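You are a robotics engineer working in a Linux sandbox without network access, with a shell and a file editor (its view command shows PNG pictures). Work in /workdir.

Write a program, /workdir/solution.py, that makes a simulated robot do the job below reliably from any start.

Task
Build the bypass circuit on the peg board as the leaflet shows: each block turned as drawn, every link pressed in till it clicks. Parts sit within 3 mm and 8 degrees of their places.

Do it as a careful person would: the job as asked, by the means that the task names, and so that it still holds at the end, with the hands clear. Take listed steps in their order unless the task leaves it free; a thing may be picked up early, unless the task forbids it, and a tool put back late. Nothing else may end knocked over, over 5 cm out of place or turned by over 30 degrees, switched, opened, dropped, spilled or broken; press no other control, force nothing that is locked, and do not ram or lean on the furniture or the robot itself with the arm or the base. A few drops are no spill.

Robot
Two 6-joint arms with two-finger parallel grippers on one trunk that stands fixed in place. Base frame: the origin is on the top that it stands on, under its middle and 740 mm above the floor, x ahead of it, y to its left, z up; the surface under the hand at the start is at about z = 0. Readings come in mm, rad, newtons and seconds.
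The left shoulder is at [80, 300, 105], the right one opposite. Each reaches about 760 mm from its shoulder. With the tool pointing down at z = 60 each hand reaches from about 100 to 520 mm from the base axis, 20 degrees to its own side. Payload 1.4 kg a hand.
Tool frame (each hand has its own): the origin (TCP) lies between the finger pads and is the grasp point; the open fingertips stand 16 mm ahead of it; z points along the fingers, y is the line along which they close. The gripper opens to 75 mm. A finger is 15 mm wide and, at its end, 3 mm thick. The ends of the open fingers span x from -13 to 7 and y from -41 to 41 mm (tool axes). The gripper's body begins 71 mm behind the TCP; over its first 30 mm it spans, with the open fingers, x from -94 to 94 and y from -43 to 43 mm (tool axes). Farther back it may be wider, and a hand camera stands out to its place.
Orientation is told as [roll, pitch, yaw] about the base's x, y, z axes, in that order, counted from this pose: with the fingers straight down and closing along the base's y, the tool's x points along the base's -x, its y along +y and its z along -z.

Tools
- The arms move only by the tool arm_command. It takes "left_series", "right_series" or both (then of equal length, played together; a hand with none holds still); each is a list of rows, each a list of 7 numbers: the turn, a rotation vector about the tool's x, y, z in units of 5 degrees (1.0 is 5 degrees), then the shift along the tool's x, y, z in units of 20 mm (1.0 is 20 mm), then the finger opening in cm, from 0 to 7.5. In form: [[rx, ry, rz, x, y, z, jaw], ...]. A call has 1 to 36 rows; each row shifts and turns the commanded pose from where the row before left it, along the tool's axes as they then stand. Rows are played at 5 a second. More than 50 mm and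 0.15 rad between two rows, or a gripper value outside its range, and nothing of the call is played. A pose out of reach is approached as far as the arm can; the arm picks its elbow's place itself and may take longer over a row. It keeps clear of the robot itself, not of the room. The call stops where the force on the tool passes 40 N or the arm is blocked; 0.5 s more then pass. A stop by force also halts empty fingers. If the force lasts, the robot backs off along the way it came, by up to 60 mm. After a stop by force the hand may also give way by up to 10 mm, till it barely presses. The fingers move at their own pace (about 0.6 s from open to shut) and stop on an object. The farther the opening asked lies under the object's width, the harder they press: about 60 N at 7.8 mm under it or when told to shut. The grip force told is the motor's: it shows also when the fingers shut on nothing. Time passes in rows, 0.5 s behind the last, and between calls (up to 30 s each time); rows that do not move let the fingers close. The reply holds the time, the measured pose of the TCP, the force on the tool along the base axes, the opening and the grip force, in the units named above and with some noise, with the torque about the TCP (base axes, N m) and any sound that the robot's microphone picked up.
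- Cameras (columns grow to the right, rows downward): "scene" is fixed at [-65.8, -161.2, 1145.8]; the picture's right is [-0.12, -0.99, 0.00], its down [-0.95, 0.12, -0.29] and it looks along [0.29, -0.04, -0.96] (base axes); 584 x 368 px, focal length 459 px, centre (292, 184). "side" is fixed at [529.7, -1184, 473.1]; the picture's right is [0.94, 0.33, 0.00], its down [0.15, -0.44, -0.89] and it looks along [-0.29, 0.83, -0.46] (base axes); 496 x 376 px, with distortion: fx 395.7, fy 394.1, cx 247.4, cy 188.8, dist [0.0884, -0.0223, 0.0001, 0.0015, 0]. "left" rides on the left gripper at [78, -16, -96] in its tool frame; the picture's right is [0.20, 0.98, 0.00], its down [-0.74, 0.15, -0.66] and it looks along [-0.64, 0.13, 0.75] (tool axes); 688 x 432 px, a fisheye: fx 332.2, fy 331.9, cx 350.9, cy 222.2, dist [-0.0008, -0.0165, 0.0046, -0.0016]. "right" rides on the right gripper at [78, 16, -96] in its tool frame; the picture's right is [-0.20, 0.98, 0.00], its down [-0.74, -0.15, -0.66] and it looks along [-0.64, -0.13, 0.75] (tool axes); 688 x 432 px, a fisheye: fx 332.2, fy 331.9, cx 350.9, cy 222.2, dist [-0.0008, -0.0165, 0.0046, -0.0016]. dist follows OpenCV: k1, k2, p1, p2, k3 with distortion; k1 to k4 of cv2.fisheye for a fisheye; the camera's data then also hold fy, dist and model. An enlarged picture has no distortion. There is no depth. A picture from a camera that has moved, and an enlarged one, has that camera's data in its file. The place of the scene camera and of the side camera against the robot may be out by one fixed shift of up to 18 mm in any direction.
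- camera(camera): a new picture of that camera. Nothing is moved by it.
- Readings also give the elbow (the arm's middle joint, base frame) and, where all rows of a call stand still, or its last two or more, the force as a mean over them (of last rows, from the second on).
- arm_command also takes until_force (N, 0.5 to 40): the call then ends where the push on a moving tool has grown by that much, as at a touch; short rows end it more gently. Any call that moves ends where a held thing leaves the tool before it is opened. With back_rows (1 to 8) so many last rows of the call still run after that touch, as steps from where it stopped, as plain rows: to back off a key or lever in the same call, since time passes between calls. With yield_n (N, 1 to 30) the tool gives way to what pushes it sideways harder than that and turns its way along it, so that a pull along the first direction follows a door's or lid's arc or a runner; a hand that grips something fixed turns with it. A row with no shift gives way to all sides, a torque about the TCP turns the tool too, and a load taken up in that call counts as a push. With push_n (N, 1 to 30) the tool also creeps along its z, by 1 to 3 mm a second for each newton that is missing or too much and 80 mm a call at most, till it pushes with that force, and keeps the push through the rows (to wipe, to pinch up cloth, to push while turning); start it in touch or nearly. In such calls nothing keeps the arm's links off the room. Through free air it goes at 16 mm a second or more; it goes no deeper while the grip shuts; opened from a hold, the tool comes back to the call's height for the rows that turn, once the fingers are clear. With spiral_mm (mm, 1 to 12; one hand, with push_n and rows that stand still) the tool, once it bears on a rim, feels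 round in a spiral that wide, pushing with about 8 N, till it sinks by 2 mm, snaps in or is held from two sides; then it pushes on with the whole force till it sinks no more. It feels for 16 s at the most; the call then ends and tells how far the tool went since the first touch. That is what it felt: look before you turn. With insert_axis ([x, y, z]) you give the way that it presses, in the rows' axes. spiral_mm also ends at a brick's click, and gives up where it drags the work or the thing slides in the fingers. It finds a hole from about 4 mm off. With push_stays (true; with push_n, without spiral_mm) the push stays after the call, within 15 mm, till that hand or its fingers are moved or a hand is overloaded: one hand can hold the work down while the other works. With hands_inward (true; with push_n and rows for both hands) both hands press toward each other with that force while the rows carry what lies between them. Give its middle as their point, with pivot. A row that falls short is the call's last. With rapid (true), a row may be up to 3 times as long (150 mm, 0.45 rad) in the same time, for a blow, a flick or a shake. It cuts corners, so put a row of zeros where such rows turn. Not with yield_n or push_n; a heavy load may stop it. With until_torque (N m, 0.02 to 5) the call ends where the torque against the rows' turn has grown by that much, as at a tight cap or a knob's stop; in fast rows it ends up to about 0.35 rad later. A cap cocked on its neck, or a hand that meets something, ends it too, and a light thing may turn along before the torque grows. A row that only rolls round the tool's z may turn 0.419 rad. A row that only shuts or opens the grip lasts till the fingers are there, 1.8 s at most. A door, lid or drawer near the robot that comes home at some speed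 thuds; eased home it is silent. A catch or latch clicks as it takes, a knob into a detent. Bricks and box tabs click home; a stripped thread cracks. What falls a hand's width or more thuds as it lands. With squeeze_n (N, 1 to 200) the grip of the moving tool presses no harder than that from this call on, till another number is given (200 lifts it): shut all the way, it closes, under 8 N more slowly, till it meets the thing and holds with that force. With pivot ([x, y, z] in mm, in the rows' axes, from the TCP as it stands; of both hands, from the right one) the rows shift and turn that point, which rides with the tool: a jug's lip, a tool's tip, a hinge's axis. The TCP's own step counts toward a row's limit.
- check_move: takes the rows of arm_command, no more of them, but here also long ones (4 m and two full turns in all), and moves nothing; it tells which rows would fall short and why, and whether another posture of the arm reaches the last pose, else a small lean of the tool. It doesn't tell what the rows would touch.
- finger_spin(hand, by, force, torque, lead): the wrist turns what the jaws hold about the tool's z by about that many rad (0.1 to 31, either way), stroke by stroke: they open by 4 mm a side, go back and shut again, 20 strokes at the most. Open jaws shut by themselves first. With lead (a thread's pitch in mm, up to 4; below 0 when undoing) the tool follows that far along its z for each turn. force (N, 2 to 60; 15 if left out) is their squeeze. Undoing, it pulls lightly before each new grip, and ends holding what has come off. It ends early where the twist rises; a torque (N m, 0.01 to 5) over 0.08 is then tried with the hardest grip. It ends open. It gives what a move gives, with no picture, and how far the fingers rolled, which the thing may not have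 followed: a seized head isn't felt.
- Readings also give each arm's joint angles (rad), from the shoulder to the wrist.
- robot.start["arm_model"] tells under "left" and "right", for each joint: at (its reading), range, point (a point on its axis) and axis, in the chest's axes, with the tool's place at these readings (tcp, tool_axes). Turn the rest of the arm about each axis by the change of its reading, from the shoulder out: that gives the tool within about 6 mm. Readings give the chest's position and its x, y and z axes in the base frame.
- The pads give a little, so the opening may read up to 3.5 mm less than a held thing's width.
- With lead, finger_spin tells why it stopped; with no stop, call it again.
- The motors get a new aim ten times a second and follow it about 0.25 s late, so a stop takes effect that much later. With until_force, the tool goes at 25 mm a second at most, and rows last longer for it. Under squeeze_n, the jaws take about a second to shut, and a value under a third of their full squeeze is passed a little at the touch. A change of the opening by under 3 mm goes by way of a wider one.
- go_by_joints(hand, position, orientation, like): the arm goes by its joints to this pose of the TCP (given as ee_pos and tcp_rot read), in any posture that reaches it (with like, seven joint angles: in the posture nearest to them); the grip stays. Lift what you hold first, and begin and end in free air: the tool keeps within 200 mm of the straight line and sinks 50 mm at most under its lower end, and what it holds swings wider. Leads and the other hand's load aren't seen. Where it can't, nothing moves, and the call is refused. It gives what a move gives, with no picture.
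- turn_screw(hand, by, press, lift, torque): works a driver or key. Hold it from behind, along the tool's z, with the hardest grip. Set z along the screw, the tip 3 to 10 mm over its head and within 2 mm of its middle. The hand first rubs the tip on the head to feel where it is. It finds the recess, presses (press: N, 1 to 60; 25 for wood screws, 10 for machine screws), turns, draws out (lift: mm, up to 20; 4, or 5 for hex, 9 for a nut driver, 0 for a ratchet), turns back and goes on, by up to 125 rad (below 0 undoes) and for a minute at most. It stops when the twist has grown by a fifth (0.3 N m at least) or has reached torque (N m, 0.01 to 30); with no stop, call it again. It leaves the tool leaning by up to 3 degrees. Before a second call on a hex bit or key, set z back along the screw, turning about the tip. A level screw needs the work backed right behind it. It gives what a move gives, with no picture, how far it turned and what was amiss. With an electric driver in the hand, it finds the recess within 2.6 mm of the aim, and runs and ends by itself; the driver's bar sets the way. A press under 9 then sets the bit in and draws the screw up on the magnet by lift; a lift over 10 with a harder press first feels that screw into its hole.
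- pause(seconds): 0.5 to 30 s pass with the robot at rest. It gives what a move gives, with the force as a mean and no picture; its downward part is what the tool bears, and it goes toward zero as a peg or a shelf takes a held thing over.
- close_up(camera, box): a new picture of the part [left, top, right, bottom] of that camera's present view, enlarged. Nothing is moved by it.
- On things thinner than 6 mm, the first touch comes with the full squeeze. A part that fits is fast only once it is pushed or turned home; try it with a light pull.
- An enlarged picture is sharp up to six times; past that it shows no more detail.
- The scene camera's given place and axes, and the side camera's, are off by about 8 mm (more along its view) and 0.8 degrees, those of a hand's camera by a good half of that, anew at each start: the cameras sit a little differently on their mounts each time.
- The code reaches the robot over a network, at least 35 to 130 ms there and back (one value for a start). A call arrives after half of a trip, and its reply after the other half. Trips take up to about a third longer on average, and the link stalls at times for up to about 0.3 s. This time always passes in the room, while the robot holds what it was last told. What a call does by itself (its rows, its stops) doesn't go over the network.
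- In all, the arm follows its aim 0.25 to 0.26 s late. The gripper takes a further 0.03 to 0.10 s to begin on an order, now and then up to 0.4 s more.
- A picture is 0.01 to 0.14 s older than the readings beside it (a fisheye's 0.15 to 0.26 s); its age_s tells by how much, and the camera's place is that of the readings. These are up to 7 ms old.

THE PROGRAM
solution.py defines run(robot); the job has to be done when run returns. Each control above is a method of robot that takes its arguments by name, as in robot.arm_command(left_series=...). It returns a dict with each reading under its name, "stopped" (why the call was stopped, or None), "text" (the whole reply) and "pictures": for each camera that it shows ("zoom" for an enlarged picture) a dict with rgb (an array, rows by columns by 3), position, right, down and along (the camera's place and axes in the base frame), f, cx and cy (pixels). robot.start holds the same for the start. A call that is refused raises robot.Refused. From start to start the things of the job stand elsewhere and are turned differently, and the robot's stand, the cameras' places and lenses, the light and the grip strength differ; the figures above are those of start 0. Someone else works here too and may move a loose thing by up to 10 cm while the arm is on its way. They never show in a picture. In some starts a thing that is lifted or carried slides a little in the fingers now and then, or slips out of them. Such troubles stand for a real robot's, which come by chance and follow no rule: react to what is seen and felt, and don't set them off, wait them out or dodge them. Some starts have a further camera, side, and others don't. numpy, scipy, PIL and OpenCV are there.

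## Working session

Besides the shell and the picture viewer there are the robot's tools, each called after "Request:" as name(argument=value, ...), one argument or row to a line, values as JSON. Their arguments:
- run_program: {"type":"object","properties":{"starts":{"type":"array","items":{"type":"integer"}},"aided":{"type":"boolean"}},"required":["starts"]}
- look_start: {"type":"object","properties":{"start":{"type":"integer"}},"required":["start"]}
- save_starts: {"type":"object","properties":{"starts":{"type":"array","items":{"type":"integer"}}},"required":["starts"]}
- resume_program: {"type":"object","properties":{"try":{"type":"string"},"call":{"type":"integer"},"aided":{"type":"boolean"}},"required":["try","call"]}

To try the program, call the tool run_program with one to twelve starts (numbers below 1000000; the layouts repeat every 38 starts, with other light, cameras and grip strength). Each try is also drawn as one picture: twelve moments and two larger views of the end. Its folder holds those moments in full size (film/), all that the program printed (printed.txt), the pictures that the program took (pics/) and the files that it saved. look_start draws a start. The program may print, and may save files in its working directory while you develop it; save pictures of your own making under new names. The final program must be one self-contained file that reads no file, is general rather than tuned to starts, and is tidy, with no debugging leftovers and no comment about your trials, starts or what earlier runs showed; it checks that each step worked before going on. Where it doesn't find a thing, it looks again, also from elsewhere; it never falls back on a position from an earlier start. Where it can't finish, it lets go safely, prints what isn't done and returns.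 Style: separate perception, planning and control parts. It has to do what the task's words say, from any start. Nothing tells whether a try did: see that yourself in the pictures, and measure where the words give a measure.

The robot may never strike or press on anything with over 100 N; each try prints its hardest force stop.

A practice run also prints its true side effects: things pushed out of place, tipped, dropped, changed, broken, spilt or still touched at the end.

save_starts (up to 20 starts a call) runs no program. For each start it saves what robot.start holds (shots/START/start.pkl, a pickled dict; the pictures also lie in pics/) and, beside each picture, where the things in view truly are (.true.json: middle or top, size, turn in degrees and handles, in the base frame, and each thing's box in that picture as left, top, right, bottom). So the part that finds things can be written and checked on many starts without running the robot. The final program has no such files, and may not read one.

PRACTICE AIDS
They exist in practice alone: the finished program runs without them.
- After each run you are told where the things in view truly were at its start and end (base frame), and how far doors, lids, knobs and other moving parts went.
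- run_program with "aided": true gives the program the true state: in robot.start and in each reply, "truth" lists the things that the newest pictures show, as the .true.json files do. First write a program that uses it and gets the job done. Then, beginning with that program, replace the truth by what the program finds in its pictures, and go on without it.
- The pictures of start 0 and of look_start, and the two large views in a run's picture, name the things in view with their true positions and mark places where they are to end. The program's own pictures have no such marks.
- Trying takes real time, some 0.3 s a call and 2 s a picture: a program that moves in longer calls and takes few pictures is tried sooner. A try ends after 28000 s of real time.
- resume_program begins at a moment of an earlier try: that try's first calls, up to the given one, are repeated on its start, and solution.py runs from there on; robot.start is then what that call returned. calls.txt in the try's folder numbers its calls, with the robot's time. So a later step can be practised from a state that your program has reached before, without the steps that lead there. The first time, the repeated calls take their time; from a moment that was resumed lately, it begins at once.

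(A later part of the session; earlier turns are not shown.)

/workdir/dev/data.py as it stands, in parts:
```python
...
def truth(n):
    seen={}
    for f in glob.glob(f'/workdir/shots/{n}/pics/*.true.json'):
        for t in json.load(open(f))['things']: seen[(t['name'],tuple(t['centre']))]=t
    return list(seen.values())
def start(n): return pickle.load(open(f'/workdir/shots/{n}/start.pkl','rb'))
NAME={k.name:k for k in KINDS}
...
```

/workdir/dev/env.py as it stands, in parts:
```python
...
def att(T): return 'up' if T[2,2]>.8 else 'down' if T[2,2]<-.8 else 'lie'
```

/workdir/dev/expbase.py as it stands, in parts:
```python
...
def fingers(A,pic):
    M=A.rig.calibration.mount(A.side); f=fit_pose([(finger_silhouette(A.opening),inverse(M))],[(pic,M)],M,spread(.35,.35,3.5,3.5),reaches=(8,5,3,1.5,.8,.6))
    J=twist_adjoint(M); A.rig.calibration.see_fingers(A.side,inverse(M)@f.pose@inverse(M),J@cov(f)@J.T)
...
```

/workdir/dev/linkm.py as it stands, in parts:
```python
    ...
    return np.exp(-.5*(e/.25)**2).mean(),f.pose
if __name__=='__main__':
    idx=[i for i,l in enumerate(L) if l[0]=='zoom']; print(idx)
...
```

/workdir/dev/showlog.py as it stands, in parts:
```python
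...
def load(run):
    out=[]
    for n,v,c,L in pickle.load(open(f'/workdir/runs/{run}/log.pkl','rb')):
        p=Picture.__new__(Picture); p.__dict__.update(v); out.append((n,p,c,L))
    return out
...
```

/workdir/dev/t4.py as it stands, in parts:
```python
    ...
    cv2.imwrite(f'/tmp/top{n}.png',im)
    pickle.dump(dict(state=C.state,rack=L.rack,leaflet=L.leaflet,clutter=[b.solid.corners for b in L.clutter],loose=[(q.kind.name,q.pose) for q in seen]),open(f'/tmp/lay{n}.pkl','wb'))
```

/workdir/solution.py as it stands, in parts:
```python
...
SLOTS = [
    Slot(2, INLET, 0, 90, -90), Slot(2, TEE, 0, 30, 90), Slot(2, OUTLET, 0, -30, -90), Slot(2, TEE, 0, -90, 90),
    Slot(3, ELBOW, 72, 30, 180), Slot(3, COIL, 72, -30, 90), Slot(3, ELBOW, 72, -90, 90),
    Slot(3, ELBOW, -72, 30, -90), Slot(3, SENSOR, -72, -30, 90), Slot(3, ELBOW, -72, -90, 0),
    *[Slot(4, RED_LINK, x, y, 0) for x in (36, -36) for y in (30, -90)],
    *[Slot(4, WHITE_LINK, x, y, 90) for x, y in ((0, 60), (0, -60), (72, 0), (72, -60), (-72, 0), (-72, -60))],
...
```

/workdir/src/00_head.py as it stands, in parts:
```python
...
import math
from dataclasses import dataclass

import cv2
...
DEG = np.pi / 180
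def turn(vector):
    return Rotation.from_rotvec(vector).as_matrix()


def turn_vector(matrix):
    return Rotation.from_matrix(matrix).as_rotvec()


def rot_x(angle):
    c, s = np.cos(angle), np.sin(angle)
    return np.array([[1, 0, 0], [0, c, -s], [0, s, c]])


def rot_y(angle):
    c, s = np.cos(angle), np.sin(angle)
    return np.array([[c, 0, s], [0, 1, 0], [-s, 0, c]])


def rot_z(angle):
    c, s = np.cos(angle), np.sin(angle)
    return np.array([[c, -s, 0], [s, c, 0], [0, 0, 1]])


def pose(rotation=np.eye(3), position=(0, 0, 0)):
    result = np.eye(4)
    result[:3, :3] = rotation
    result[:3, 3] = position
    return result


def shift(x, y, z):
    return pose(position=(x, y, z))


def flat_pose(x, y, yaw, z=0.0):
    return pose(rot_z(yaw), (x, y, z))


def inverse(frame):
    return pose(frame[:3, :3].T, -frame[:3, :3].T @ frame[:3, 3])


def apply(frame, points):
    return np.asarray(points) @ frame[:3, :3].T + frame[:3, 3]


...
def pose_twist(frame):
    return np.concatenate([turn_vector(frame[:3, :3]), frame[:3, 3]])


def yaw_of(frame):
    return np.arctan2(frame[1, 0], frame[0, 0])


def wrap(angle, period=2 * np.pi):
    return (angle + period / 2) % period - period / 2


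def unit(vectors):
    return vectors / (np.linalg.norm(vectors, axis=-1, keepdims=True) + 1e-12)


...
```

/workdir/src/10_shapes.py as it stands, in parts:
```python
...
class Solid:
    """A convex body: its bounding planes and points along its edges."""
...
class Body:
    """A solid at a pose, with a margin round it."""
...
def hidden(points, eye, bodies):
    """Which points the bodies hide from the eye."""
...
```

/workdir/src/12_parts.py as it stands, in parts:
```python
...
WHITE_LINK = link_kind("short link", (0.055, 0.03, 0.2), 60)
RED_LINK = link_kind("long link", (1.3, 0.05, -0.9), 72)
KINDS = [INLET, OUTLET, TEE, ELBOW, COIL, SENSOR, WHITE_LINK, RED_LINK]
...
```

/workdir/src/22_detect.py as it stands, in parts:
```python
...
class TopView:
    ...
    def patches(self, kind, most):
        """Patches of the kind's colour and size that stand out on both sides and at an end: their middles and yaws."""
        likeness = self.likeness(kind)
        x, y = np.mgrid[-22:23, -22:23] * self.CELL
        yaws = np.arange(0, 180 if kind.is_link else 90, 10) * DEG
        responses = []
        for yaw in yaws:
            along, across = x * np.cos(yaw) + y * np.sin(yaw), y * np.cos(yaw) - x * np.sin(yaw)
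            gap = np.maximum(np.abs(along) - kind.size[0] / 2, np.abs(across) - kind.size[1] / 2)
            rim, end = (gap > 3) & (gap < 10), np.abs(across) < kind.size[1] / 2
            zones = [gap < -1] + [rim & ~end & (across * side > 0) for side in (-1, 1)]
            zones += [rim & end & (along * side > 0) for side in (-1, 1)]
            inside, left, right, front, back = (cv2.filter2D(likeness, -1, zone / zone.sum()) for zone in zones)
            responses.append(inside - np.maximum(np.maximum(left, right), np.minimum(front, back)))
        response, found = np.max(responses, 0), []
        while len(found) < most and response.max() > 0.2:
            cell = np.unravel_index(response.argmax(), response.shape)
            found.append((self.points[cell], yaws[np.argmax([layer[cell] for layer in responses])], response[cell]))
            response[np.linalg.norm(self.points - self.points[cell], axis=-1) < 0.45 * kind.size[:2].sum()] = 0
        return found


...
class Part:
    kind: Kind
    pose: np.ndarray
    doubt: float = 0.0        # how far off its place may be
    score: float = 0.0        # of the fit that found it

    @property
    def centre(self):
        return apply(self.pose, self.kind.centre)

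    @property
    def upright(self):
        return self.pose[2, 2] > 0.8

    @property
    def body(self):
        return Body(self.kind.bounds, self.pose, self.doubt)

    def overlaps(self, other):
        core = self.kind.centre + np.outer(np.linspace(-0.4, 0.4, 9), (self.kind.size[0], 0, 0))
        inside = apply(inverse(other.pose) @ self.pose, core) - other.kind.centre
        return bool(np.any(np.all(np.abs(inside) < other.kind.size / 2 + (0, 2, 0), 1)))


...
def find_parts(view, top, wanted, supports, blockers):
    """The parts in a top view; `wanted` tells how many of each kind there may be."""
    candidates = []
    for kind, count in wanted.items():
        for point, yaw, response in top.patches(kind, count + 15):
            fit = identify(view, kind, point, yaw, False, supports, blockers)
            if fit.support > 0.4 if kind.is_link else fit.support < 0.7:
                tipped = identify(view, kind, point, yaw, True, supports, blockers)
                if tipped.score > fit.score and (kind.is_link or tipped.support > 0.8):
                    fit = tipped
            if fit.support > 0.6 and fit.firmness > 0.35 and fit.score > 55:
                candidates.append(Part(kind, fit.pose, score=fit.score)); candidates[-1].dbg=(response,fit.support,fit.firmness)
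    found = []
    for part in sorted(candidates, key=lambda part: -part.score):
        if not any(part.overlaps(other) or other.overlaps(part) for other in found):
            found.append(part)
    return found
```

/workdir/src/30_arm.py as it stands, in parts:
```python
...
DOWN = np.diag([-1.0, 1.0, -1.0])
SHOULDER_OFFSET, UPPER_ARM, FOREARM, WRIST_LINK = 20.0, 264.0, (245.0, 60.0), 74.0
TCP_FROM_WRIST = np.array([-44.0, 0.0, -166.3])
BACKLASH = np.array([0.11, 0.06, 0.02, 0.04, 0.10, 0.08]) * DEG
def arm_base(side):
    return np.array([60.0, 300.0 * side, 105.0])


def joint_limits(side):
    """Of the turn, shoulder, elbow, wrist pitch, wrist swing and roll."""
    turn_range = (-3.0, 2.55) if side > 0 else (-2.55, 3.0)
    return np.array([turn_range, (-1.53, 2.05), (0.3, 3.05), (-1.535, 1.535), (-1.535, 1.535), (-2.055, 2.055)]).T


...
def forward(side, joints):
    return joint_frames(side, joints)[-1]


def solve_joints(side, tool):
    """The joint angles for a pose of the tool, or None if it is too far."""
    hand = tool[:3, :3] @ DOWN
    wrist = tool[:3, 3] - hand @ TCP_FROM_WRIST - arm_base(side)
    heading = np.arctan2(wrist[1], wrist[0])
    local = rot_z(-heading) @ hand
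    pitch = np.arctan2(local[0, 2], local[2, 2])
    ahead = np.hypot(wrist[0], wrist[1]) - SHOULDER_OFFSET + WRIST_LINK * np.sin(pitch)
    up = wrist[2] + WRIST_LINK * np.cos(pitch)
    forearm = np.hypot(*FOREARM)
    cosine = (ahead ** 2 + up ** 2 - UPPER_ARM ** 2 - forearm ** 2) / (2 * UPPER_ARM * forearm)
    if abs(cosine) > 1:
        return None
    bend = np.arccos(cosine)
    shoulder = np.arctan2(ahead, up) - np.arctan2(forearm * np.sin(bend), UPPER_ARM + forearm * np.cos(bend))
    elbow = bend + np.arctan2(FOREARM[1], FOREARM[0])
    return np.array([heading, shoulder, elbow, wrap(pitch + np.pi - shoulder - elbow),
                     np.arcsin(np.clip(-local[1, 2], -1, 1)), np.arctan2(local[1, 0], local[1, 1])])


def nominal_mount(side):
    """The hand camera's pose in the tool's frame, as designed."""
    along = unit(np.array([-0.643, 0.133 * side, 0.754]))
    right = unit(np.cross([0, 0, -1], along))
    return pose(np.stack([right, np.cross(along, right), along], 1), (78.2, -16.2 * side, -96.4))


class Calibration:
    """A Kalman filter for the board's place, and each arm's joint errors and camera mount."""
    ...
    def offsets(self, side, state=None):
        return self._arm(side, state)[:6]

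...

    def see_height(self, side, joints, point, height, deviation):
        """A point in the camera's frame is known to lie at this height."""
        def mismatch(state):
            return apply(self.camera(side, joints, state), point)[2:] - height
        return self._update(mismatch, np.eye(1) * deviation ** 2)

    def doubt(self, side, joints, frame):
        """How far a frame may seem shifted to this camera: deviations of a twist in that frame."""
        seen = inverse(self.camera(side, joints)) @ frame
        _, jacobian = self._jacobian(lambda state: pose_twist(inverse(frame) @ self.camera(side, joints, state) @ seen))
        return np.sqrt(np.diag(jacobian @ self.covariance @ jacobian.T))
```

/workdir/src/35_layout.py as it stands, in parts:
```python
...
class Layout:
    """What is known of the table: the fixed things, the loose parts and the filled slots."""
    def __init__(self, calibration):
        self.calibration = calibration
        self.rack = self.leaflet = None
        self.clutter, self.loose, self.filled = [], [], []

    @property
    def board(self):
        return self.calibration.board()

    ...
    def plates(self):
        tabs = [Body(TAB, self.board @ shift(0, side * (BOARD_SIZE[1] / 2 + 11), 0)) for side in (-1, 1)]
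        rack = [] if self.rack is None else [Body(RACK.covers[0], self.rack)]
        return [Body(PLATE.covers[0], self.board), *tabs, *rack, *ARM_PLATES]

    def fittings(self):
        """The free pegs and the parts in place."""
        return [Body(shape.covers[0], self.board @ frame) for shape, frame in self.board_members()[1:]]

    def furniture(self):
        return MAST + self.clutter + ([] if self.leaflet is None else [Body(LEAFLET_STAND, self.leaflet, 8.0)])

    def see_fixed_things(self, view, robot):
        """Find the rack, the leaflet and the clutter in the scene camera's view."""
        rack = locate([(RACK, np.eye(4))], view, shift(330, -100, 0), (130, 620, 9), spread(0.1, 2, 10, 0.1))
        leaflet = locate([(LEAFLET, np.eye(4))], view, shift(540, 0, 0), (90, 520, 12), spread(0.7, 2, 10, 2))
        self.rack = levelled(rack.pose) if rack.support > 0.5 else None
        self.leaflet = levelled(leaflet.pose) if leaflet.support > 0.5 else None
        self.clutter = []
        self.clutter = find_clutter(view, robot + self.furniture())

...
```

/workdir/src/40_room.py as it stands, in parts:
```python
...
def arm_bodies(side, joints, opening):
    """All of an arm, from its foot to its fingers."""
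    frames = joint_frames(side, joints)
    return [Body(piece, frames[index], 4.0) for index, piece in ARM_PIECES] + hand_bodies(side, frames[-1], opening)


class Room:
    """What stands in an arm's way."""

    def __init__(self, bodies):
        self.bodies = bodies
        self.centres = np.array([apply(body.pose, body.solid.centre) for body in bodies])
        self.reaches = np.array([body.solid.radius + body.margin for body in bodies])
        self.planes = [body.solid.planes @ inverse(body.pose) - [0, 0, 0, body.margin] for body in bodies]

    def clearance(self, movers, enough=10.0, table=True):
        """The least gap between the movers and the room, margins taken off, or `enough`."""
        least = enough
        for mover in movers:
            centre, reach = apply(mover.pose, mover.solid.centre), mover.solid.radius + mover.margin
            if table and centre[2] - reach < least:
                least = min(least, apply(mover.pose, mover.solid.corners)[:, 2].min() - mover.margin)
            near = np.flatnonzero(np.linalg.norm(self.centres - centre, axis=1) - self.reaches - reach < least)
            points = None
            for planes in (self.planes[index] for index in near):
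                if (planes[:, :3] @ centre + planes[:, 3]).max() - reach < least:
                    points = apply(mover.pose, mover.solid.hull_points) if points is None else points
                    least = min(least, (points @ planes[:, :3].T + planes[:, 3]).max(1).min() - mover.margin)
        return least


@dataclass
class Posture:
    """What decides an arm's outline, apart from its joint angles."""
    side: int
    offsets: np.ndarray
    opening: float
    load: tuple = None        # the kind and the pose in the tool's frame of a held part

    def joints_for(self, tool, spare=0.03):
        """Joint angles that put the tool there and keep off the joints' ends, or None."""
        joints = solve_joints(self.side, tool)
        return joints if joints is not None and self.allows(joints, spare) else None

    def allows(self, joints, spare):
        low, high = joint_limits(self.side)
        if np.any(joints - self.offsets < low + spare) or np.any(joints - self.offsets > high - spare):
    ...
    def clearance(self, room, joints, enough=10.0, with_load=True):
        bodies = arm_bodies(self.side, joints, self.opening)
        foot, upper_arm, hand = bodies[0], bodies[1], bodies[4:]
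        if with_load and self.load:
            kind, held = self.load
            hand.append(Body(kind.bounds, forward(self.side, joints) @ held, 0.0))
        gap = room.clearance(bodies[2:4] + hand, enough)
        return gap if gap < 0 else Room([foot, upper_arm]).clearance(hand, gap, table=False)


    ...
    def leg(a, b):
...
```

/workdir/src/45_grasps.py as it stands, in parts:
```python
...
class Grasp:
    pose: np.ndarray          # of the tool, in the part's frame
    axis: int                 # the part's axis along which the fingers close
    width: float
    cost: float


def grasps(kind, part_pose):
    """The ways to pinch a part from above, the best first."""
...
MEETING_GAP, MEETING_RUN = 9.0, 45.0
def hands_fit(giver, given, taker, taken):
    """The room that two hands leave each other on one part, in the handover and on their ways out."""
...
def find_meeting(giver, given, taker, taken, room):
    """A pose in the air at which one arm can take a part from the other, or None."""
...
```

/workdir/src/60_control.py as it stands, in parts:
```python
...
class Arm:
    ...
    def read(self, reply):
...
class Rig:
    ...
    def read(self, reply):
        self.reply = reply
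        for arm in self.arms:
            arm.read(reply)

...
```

```bash
cd /workdir; python3 - <<'E'
p='/workdir/src/22_detect.py'; s=open(p).read()
s=s.replace("for layer in responses])], response[cell]))","for layer in responses])]))").replace("for point, yaw, response in","for point, yaw in").replace("; candidates[-1].dbg=(response,fit.support,fit.firmness)","")
s=s.replace('''    score: float = 0.0        # of the fit that found it
''','''    score: float = 0.0        # of the fit that found it
    failures: int = 0
''')
s=s.replace('''    @property
    def upright(self):
        return self.pose[2, 2] > 0.8

''','')
open(p,'w').write(s)

p='/workdir/src/30_arm.py'; s=open(p).read()
a=s.index("def solve_joints"); b=s.index("def nominal_mount")
s=s[:a]+'''def to_cylinder(joints):
    """The turn, the wrist's reach and height from the shoulder, and the hand's pitch, swing and roll."""
    slopes = np.array([joints[1], joints[1] + joints[2] - ELBOW_KINK])
    return np.array([joints[0], LIMBS @ np.sin(slopes), LIMBS @ np.cos(slopes), joints[1:4].sum() - np.pi, *joints[4:]])


def from_cylinder(heading, ahead, up, pitch, swing, roll):
    """The joint angles for these coordinates, or None if the wrist is too far."""
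    cosine = (ahead ** 2 + up ** 2 - LIMBS @ LIMBS) / (2 * LIMBS.prod())
    if abs(cosine) > 1:
        return None
    bend = math.acos(cosine)
    shoulder = math.atan2(ahead, up) - math.atan2(LIMBS[1] * math.sin(bend), LIMBS[0] + LIMBS[1] * cosine)
    elbow = bend + ELBOW_KINK
    return np.array([heading, shoulder, elbow, wrap(pitch + np.pi - shoulder - elbow), swing, roll])


def solve_joints(side, tool):
    """The joint angles for a pose of the tool, or None if it is too far."""
    hand = tool[:3, :3] @ DOWN
    wrist = tool[:3, 3] - hand @ TCP_FROM_WRIST - arm_base(side)
    heading = math.atan2(wrist[1], wrist[0])
    local = rot_z(-heading) @ hand
    pitch = math.atan2(local[0, 2], local[2, 2])
    return from_cylinder(heading, math.hypot(*wrist[:2]) - SHOULDER_OFFSET + WRIST_LINK * math.sin(pitch),
                         wrist[2] + WRIST_LINK * math.cos(pitch), pitch,
                         math.atan2(-local[1, 2], math.hypot(*local[1, :2])), math.atan2(*local[1, :2]))


'''+s[b:]
s=s.replace("TCP_FROM_WRIST = ","LIMBS, ELBOW_KINK = np.array([UPPER_ARM, math.hypot(*FOREARM)]), math.atan2(FOREARM[1], FOREARM[0])\nTCP_FROM_WRIST = ",1)
s=s.replace("(0.3, 3.05)","(0.5, 3.05)")
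a=s.index("    def see_height"); b=s.index("    def doubt")
s=s[:a]+s[b:]
open(p,'w').write(s)

p='/workdir/src/00_head.py'; s=open(p).read()
s=s.replace('''def inverse(frame):''','''def lifted(frame, height):
    return shift(0, 0, height) @ frame


def inverse(frame):''')
s=s.replace('''def yaw_of(frame):''','''def pose_gap(a, b):
    """The distance and the angle between two poses."""
    twist = pose_twist(inverse(a) @ b)
    return np.linalg.norm(twist[3:]), np.linalg.norm(twist[:3])


def adjoint(frame):
    """The matrix that takes a twist from this frame into the one that it stands in."""
    rotation = frame[:3, :3]
    return np.block([[rotation, np.zeros((3, 3))], [np.cross(frame[:3, 3], rotation.T).T, rotation]])


def turn_onto(a, b):
    """The least turn that takes one unit vector onto another."""
    return turn(unit(np.cross(a, b)) * np.arccos(np.clip(a @ b, -1, 1)))


def yaw_of(frame):''')
open(p,'w').write(s)

p='/workdir/src/40_room.py'; s=open(p).read()
a=s.index("class Room:")
s=s[:a]+'''class Room:
    """What stands in an arm's way, above a floor."""

    def __init__(self, bodies, floor=-np.inf):
        self.bodies, self.floor = bodies, floor
        self.centres = np.array([apply(body.pose, body.solid.centre) for body in bodies])
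        self.reaches = np.array([body.solid.radius + body.margin for body in bodies])
        self.planes = [body.solid.planes @ inverse(body.pose) - [0, 0, 0, body.margin] for body in bodies]

    def clearance(self, movers, enough=10.0):
        """The least gap between the movers and the room, margins taken off, or `enough`."""
        def gap(points, planes):
            return (points @ planes[:, :3].T + planes[:, 3]).max(-1).min()

        least = enough
        for mover in movers:
            centre, reach = apply(mover.pose, mover.solid.centre), mover.solid.radius + mover.margin
            if centre[2] - reach - self.floor < least:
                least = min(least, apply(mover.pose, mover.solid.corners)[:, 2].min() - mover.margin - self.floor)
            for index in np.flatnonzero(np.linalg.norm(self.centres - centre, axis=1) - self.reaches - reach < least):
                if gap(centre, self.planes[index]) - reach < least:
                    body = self.bodies[index]
                    corners = apply(inverse(mover.pose) @ body.pose, body.solid.corners)
                    least = min(least, gap(corners, mover.solid.planes) - body.margin - mover.margin,
                                gap(apply(mover.pose, mover.solid.hull_points), self.planes[index]) - mover.margin)
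        return least


@dataclass
class Posture:
    """What decides an arm's outline, apart from its joint angles."""
    side: int
    offsets: np.ndarray
    opening: float = 75.0
    load: Body = None         # a held part, in the tool's frame

    def joints_for(self, tool, spare=0.06):
        """Joint angles that put the tool there and keep off the joints' ends, or None."""
        joints = solve_joints(self.side, tool)
        return joints if joints is not None and self.allows(joints, spare) else None

    def allows(self, joints, spare):
        low, high = joint_limits(self.side)
        if np.any(joints - self.offsets < low + spare) or np.any(joints - self.offsets > high - spare):
            return False
        _, ahead, _, pitch, _, _ = to_cylinder(joints)
        return SHOULDER_OFFSET + ahead - WRIST_LINK * math.sin(pitch) > 70 + 100 * spare

    def clearance(self, room, joints, enough=10.0):
        bodies = arm_bodies(self.side, joints, self.opening)
        foot, upper_arm, forearm, hand = bodies[0], bodies[1], bodies[2:4], bodies[4:]
        if self.load:
            hand.append(Body(self.load.solid, forward(self.side, joints) @ self.load.pose))
        gap = room.clearance(forearm + hand, enough)
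        return gap if gap < -2 else Room([foot, upper_arm]).clearance(hand, gap)


def line_path(posture, start, end, step):
    """Joint angles that take the tool straight from one pose to another, or None."""
    swing, way = turn_vector(start[:3, :3].T @ end[:3, :3]), end[:3, 3] - start[:3, 3]
    count = int(max(np.linalg.norm(way), 200 * np.linalg.norm(swing)) / step) + 1
    path = [posture.joints_for(pose(start[:3, :3] @ turn(swing * share), start[:3, 3] + way * share), -0.1)
            for share in np.arange(1, count + 1) / count]
    return None if any(joints is None for joints in path) else path


def sweep(start, end):
    """Joint angles between two postures, with the wrist kept level as it swings round the arm's foot."""
    a, b = to_cylinder(start), to_cylinder(end)
    heading, ahead, up, pitch, swing, roll = np.abs(b - a)
    length = math.hypot(heading * (max(a[1], b[1]) + 120) + 170 * swing, ahead + 240 * pitch, up) + 45 * roll
    count = int(max(length / 28, math.hypot(heading + roll, pitch, swing) / 0.11)) + 1
    return [from_cylinder(*(a + (b - a) * share)) for share in np.arange(1, count + 1) / count]


def raised(joints, height, inward=0.0, upright=0.0):
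    """A posture with the wrist higher, nearer by a share and the hand straighter by a share."""
    heading, ahead, up, pitch, swing, roll = to_cylinder(joints)
    up = min(up + height, 400.0)
    ahead = min(ahead + inward * (230 - ahead), math.sqrt(505 ** 2 - up ** 2))
    return from_cylinder(heading, ahead, up, pitch * (1 - upright), swing * (1 - upright), roll)


def find_path(posture, room, start, end, wanted=12.0):
    """A free way between two postures, as low as may be, or None."""
    ends = [(to_cylinder(joints), posture.clearance(room, joints, wanted)) for joints in (start, end)]

    def is_free(joints):
        need = min(wanted, *(gap - 1.5 + 0.12 * np.abs((to_cylinder(joints) - place) * [300, 1, 1, 200, 200, 60]).max()
                             for place, gap in ends))
        return posture.allows(joints, -0.1) and posture.clearance(room, joints, need) >= need

    random = np.random.default_rng(0)
    detours = [[]] + [[raised(joints, height, inward, inward) for joints in (start, end)]
                      for inward in (0.0, 0.4, 1.0) for height in (12, 25, 45, 80, 130)]
    detours += [[raised(joints, *random.random(3) * [180, 1, 1]) + random.normal(0, [0.25, 0, 0, 0, 0, 0.6])
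                 for joints in (start, end)] for _ in range(60)]
    for stops in detours:
        legs = [sweep(a, b) for a, b in zip([start] + stops, stops + [end])]
        path = [joints for leg in legs for joints in leg + leg[-1:]][:-1]
        if all(map(is_free, path[::5] + path)):
            return path
    return None


def viewpoints(posture, room, target, distances, clearance):
    """Postures (cost, joint angles) in which the hand's camera has the target in front of the fingers."""
    found = []
    for distance, tilt, heading in itertools.product(distances, (0, -18, 18, 34), np.arange(16) * np.pi / 8):
        axes = rot_z(heading) @ rot_y(-tilt * DEG) @ DOWN
        sight = axes @ unit(np.array([-0.45, 0.1 * posture.side, 0.89]))
        eye = target - distance * sight
        joints = posture.joints_for(pose(axes, eye - axes @ nominal_mount(posture.side)[:3, 3]), 0.12)
        if joints is not None and posture.clearance(room, joints, clearance) >= clearance \\
                and not hidden((target - 40 * sight)[None], eye, room.bodies)[0]:
            found.append((distance / 60 + abs(tilt) / 25, joints))
    return found


'''
open(p,'w').write(s)

p='/workdir/src/45_grasps.py'; s=open(p).read()
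s=s.replace(", table=False","")
s=s.replace('''    width: float
    cost: float
''','''    width: float
    cost: float = 0.0
''')
open(p,'w').write(s)
E
cat > src/50_planner.py <<'E'
# ======================================================================
# Planning: which part goes where, by which hand
# ======================================================================

HOVER = 35.0


def parked(side):
    return np.array([2.3 * side, 0.1, 1.6, 1.44, 0.0, 0.0])


def looking_width(grasp):
    """An opening at which the camera sees the whole part between the fingers."""
    return min(75.0, grasp.width + 44)


@dataclass(frozen=True)
class Care:
    """How much room a grasp has to leave."""
    gap: float                # between the open finger and the part
    clearance: float          # to everything else
    spares_loose_parts: bool = True


CARES = [Care(6.0, 1.5), Care(4.0, -0.5), Care(4.0, -1.0, False)]


@dataclass
class Delivery:
    """Where a held part goes: into a slot, onto the table, or to the other hand."""
    target: np.ndarray
    cost: float
    slot: Slot = None
    taken: Grasp = None


@dataclass
class Plan:
    part: Part
    side: int
    grasp: Grasp
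    care: Care
    hover: np.ndarray         # joint angles above the grasp
    cost: float


def resting(kind, part_pose):
    """The part laid squarely on the table at the origin, the same side up."""
    up = part_pose[2, :3]
    axis = np.argmax(np.abs(up))
    rotation = turn_onto(np.sign(up[axis]) * np.eye(3)[axis], np.array([0.0, 0.0, 1.0]))
    if up[axis] < 0 and axis == 2:
        rotation = rot_x(np.pi)
    centred = pose(rotation, -rotation @ kind.centre)
    return lifted(centred, -apply(centred, kind.bounds.corners)[:, 2].min())


class Planner:
    """Plans the next move of one part toward the open slots of its kind."""

    def __init__(self, layout, part, slots, joints, care):
        self.layout, self.part, self.kind, self.joints, self.care = layout, part, part.kind, joints, care
        self.others = [other.body for other in layout.loose if other is not part]
        self.slots = [slot for slot in slots if slot.kind is part.kind and self.is_free(layout.board @ slot.pose, -2.0)]
        self.postures = {side: Posture(side, layout.calibration.offsets(side)) for side in joints}
        self.rooms = {side: Room(layout.fixed_bodies() + self.others * care.spares_loose_parts
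                                 + arm_bodies(-side, parked(-side), 75), floor=-3.0) for side in joints}
        self.upright_grasps = [grasp for grasp in grasps(part.kind, np.eye(4)) if grasp.cost < 2.0]
        self.into_slot = functools.cache(self._into_slot)

    def is_free(self, part_pose, clearance, bodies=()):
        bodies = [*bodies, *self.others]
        return not bodies or Room(bodies).clearance([Body(self.kind.bounds, part_pose)], clearance) >= clearance

    def access(self, side, part_pose, grasp):
        """The cost and the hover posture of coming down on a grasp, or None."""
        posture, tool = self.postures[side], part_pose @ grasp.pose
        low, high = posture.joints_for(tool), posture.joints_for(lifted(tool, HOVER))
        if low is None or high is None:
            return None
        gap = replace(posture, opening=grasp.width + 2 * self.care.gap).clearance(self.rooms[side], low, 5.0)
        if gap < self.care.clearance or replace(posture, opening=looking_width(grasp)).clearance(
                self.rooms[side], high, 5.0) < self.care.clearance + 2:
            return None
        return 0.6 * (5.0 - gap) + 0.3 * abs(low[5]) + 1.5 * max(0.0, 0.9 - high[2]), high

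    def _into_slot(self, side, grasp):
        """The best way to seat the part as it is held, or None."""
        if self.kind.is_link and grasp.axis != 1:
            return None
        options = []
        for slot, yaw in itertools.product(self.slots, np.arange(0, 6, self.kind.period)):
            target = self.layout.board @ slot.pose @ pose(rot_z(yaw))
            if access := self.access(side, target, grasp):
                options.append(Delivery(target, access[0], slot))
        return min(options, key=lambda option: option.cost, default=None)

    def spots(self, near):
        """Free places on the table, those first that are near a point and the board."""
        places = self.layout.open_table
        order = np.argsort(np.linalg.norm(places - near[:2], axis=1)
                           + 1.5 * np.linalg.norm(places - self.layout.board[:2, 3], axis=1))
        room = Room(self.layout.fixed_bodies() + self.others)
        return (place for place in places[order] if room.clearance([Body(SPOT, shift(*place, 0))], 1.0) >= 1.0)

    def onto_table(self, side, grasp, rest, onward):
        """A free place where the part can be set down in this rest, or None.

        With `onward`, a hand must be able to seat it from there.
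        """
        if (rest @ grasp.pose)[2, 2] > -0.7:
            return None
        seating = [(other, next_grasp) for next_grasp in self.upright_grasps * onward for other in self.postures
                   if self.into_slot(other, next_grasp)]
        if onward and not seating:
            return None
        middle = np.array([330.0, 200.0 * side])
        for place in self.spots(self.part.centre if onward else middle):
            options = []
            for yaw in np.arange(12) * np.pi / 6:
                target = flat_pose(*place, yaw) @ rest
                if self.postures[side].joints_for(lifted(target @ grasp.pose, HOVER + 20), 0.15) is None:
                    continue
                costs = [next_grasp.cost for other, next_grasp in seating if self.postures[other].joints_for(
                    lifted(target @ next_grasp.pose, HOVER + 20), 0.25) is not None]
                if costs or not onward:
                    options.append((min(costs, default=0.0), yaw, target))
            for _, _, target in sorted(options, key=lambda option: option[:2]):
                if self.access(side, target, grasp) and (
                        not onward or any(self.access(other, target, next_grasp) for other, next_grasp in seating)):
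                    return Delivery(target, 8.0)
        return None

    def to_other_hand(self, side, grasp):
        """A handover after which the other hand can stand the part upright, or None."""
        takes = [taken for taken in self.upright_grasps if taken.axis != grasp.axis
                 and (not self.kind.is_link or 0 in (taken.axis, grasp.axis))]
        room = Room(self.layout.fixed_bodies(), floor=25.0)
        for taken in sorted(takes, key=lambda taken: taken.cost + 3 * (self.into_slot(-side, taken) is None)):
            if hands_fit(side, grasp, -side, taken) > 1.5:
                meeting = find_meeting(self.postures[side], grasp, self.postures[-side], taken, room)
                if meeting is not None:
                    return Delivery(meeting, 8.0, taken=taken)
        return None

    def ways(self):
        """The kinds of delivery as functions of side and grasp, the best first."""
        rest, upright = resting(self.kind, self.part.pose), resting(self.kind, np.eye(4))
        relay = functools.partial(self.onto_table, rest=upright, onward=True)
        aside = [functools.partial(self.onto_table, rest=attitude, onward=False) for attitude in (upright, rest)]
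        if self.part.pose[2, 2] > 0.8:
            return [self.into_slot, relay, aside[0]]
        return [self.into_slot, relay, aside[0], self.to_other_hand, aside[1]]

    def delivery(self, side, grasp, may_seat=True, may_hand_over=True):
        """What to do with the part as it is now held, or None."""
        ways = [way for way in self.ways() if (may_seat or way != self.into_slot)
                and (may_hand_over or way != self.to_other_hand)]
        return next(filter(None, (way(side, grasp) for way in ways)), None)

    def plan(self, direct_only=False):
        """The grasp that leads to the best delivery, or None."""
        picks = []
        for grasp in grasps(self.kind, self.part.pose):
            for side in self.postures:
                if direct_only and picks and grasp.cost > 2.0:
                    continue
                if access := self.access(side, self.part.pose, grasp):
                    travel = np.abs(access[1] - self.joints[side]).max()
                    cost = grasp.cost + access[0] + 0.8 * min(travel, 1.5)
                    picks.append(Plan(self.part, side, grasp, self.care, access[1], cost))
        picks.sort(key=lambda pick: pick.cost)
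        direct = [replace(pick, cost=pick.cost + delivery.cost) for pick in picks[:40]
                  if (delivery := self.into_slot(pick.side, pick.grasp))]
        best = min(direct, key=lambda pick: pick.cost, default=None)
        if direct_only or (best and best.cost < picks[0].cost + 8):
            return best
        for way in self.ways()[1:]:
            for pick in picks[:40 if way == self.to_other_hand else 6]:
                if way(pick.side, pick.grasp):
                    return replace(pick, cost=pick.cost + 8)
        return best


E
python3 - <<'E'
p='/workdir/src/00_head.py'; s=open(p).read()
s=s.replace("import dataclass\n","import dataclass, replace\n"); open(p,'w').write(s)
p='/workdir/src/50_planner.py'; s=open(p).read()
s=s.replace("HOVER = 35.0\n","HOVER = 35.0\nSPOT = Solid([(46 * np.cos(a), 46 * np.sin(a), z) for a in np.arange(12) * np.pi / 6 for z in (1, 20)], spacing=12.0)\n"); open(p,'w').write(s)
p='/workdir/src/35_layout.py'; s=open(p).read()
s=s.replace("        self.clutter, self.loose, self.filled = [], [], []\n","        self.clutter, self.loose, self.filled = [], [], []\n        self.open_table = np.zeros((0, 2))\n")
s=s.replace('''    def see_fixed_things''','''    def fixed_bodies(self):
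        return self.plates() + self.fittings() + self.furniture()

    def see_fixed_things''')
open(p,'w').write(s)
E
cat > dev/plansim.py <<'E'
from data import *
def layout(n):
    d=pickle.load(open(f'/tmp/lay{n}.pkl','rb')); C=Calibration(); C.state=d['state']; L=Layout(C); L.rack=d['rack']; L.leaflet=d['leaflet']
    L.clutter=[Body(Solid(c,spacing=20.),np.eye(4),5.) for c in d['clutter']]
    T=truth(n); L.loose=[Part(NAME[k],p,1.) for k,p in d['loose'] if k=='long link'][:4]
    for t in T:
        k=NAME[t['name']]; m=[p for kk,p in d['loose'] if kk==k.name and np.hypot(*(apply(p,k.centre)[:2]-t['centre'][:2]))<12 and (att(p)=='up')==(t['tilt']<30)]
        L.loose.append(Part(k,m[0] if m else flat_pose(*t['centre'][:2],t['yaw']*DEG),1.))
    L.open_table=np.mgrid[100:520:25,-650:600:25].reshape(2,-1).T.astype(float); return L
def sim(n):
    L=layout(n); J={s:parked(s) for s in (1,-1)}; log=''; t0=time.time(); tp=0
    def move(side,q,op,load=None,skip=None):
        nonlocal log,tp
        t=time.time(); room=Room(L.fixed_bodies()+[p.body for p in L.loose]+arm_bodies(-side,J[-side],75),floor=18.); path=find_path(Posture(side,np.zeros(6),op,load),room,J[side],q); tp+=time.time()-t
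        if path is None: log+='!NOPATH '
        elif load:
            z=max(forward(side,j)[2,3] for j in path)
            if z>130: log+=f'^{z:.0f}'
        J[side]=q
    for step in (2,3,4):
        for it in range(40):
            slots=[s for s in SLOTS if s.step==step and s not in L.filled]; parts=[p for p in L.loose if any(s.kind is p.kind for s in slots)]
            if not parts: break
            plan=None
            for care in CARES:
                for direct in (True,False):
                    for p in parts:
                        plan=Planner(L,p,slots,J,care).plan(direct)
                        if plan: break
                    if plan: break
                if plan: break
            if not plan: log+=f'STUCK{[(p.kind.name,p.centre.round(),att(p.pose)) for p in parts]} '; [L.loose.remove(p) for p in parts]; break
            s,g,p=plan.side,plan.grasp,plan.part; log+='LR'[s<0]+('' if care is CARES[0] else f'c{CARES.index(care)}')+('' if g.cost<1 else f'({g.cost:.0f})')
            if np.any(J[-s]!=parked(-s)): move(-s,parked(-s),75)
            move(s,plan.hover,looking_width(g)); L.loose.remove(p); d=Planner(L,p,slots,J,care).delivery(s,g)
            if d and d.taken:
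                log+='H'; move(s,solve_joints(s,d.target@g.pose),g.width,Body(p.kind.bounds,inverse(g.pose))); move(-s,solve_joints(-s,d.target@d.taken.pose@shift(0,0,-MEETING_RUN)),40)
                J[-s]=solve_joints(-s,d.target@d.taken.pose); J[s]=solve_joints(s,d.target@g.pose@shift(0,0,-MEETING_RUN)); move(s,parked(s),g.width+18); s,g=-s,d.taken; d=Planner(L,p,slots,J,care).delivery(s,g,may_hand_over=False)
            if not d: log+='NODELIV '; continue
            move(s,solve_joints(s,lifted(d.target@g.pose,HOVER)),g.width,Body(p.kind.bounds,inverse(g.pose)))
            if d.slot: L.filled.append(d.slot); log+=' '
            else: L.loose.insert(0,Part(p.kind,d.target,1.)); log+='>'
    print(n,len(L.filled),'%.0fs/%.0fs'%(time.time()-t0,tp),log,flush=True)
if __name__=='__main__':
    for n in sys.argv[1:]: sim(int(n))
E
cd dev; export OMP_NUM_THREADS=1; (timeout 500 python3 plansim.py 0 1 2 >/tmp/a 2>&1 & timeout 500 python3 plansim.py 3 17 7 >/tmp/b 2>&1; wait; cat /tmp/a /tmp/b | cut -c1-400)
```

```text
0 16 5s/1s R^149 R R STUCK[('tee block', array([ 167., -288.,    9.]), 'up')] R R R R R(2) L!NOPATH >R R R(2) R R R R(4)>R^130 R(4)>R STUCK[('long link', array([ 568., -676.,   12.]), 'up')] 
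1 20 6s/1s L L L L L L L L L L(3)>L(2) L L L L L L R>L R>L(2) L(4) L(4)>L 
2 19 5s/1s R R R(2) R R(2) R R(2) R R L(2)>R(2) R(2) R(2) R R R R R R R(4)H^287^174>R STUCK[('short link', array([ 143., -357.,   12.]), 'up')] 
3 20 5s/2s L L(2) L L(2)^199 L L L L L L R R(2) R(2) L L L R L^165 LH^164^165>L RH^176^151>L 
17 19 6s/2s L L L L>L L L L L L>L(2) STUCK[('elbow block', array([145., 278.,   8.]), 'up')] L(2) L R R L R R R^135>R RH^196^154>L RH^186^142 
7 19 4s/1s L L L L^149 L L L L L L(2) R R R R R L R R R^141>L 
```

```bash
cd /workdir && ls && wc -l src/*.py dev/*.py
```

```text
dev
pics
runs
shots
solution.py
src
start0
   116 src/00_head.py
   116 src/10_shapes.py
   165 src/12_parts.py
   191 src/20_vision.py
   145 src/22_detect.py
   129 src/30_arm.py
   105 src/35_layout.py
   151 src/40_room.py
    71 src/45_grasps.py
   185 src/50_planner.py
    93 src/60_control.py
     8 dev/build.py
    22 dev/data.py
    32 dev/dims.py
    10 dev/env.py
    22 dev/errm.py
    69 dev/exp1.py
    49 dev/exp2.py
    29 dev/expbase.py
    21 dev/fing0.py
    52 dev/fing1.py
    28 dev/fitboard.py
    31 dev/kin.py
    89 dev/lib0.py
    31 dev/linkm.py
    12 dev/mont.py
    13 dev/ortho0.py
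    45 dev/plansim.py
    11 dev/refit.py
    16 dev/sag.py
    15 dev/showlog.py
    24 dev/t.py
    24 dev/t2.py
    25 dev/t3.py
    21 dev/t4.py
     8 dev/t5.py
  2174 total
```

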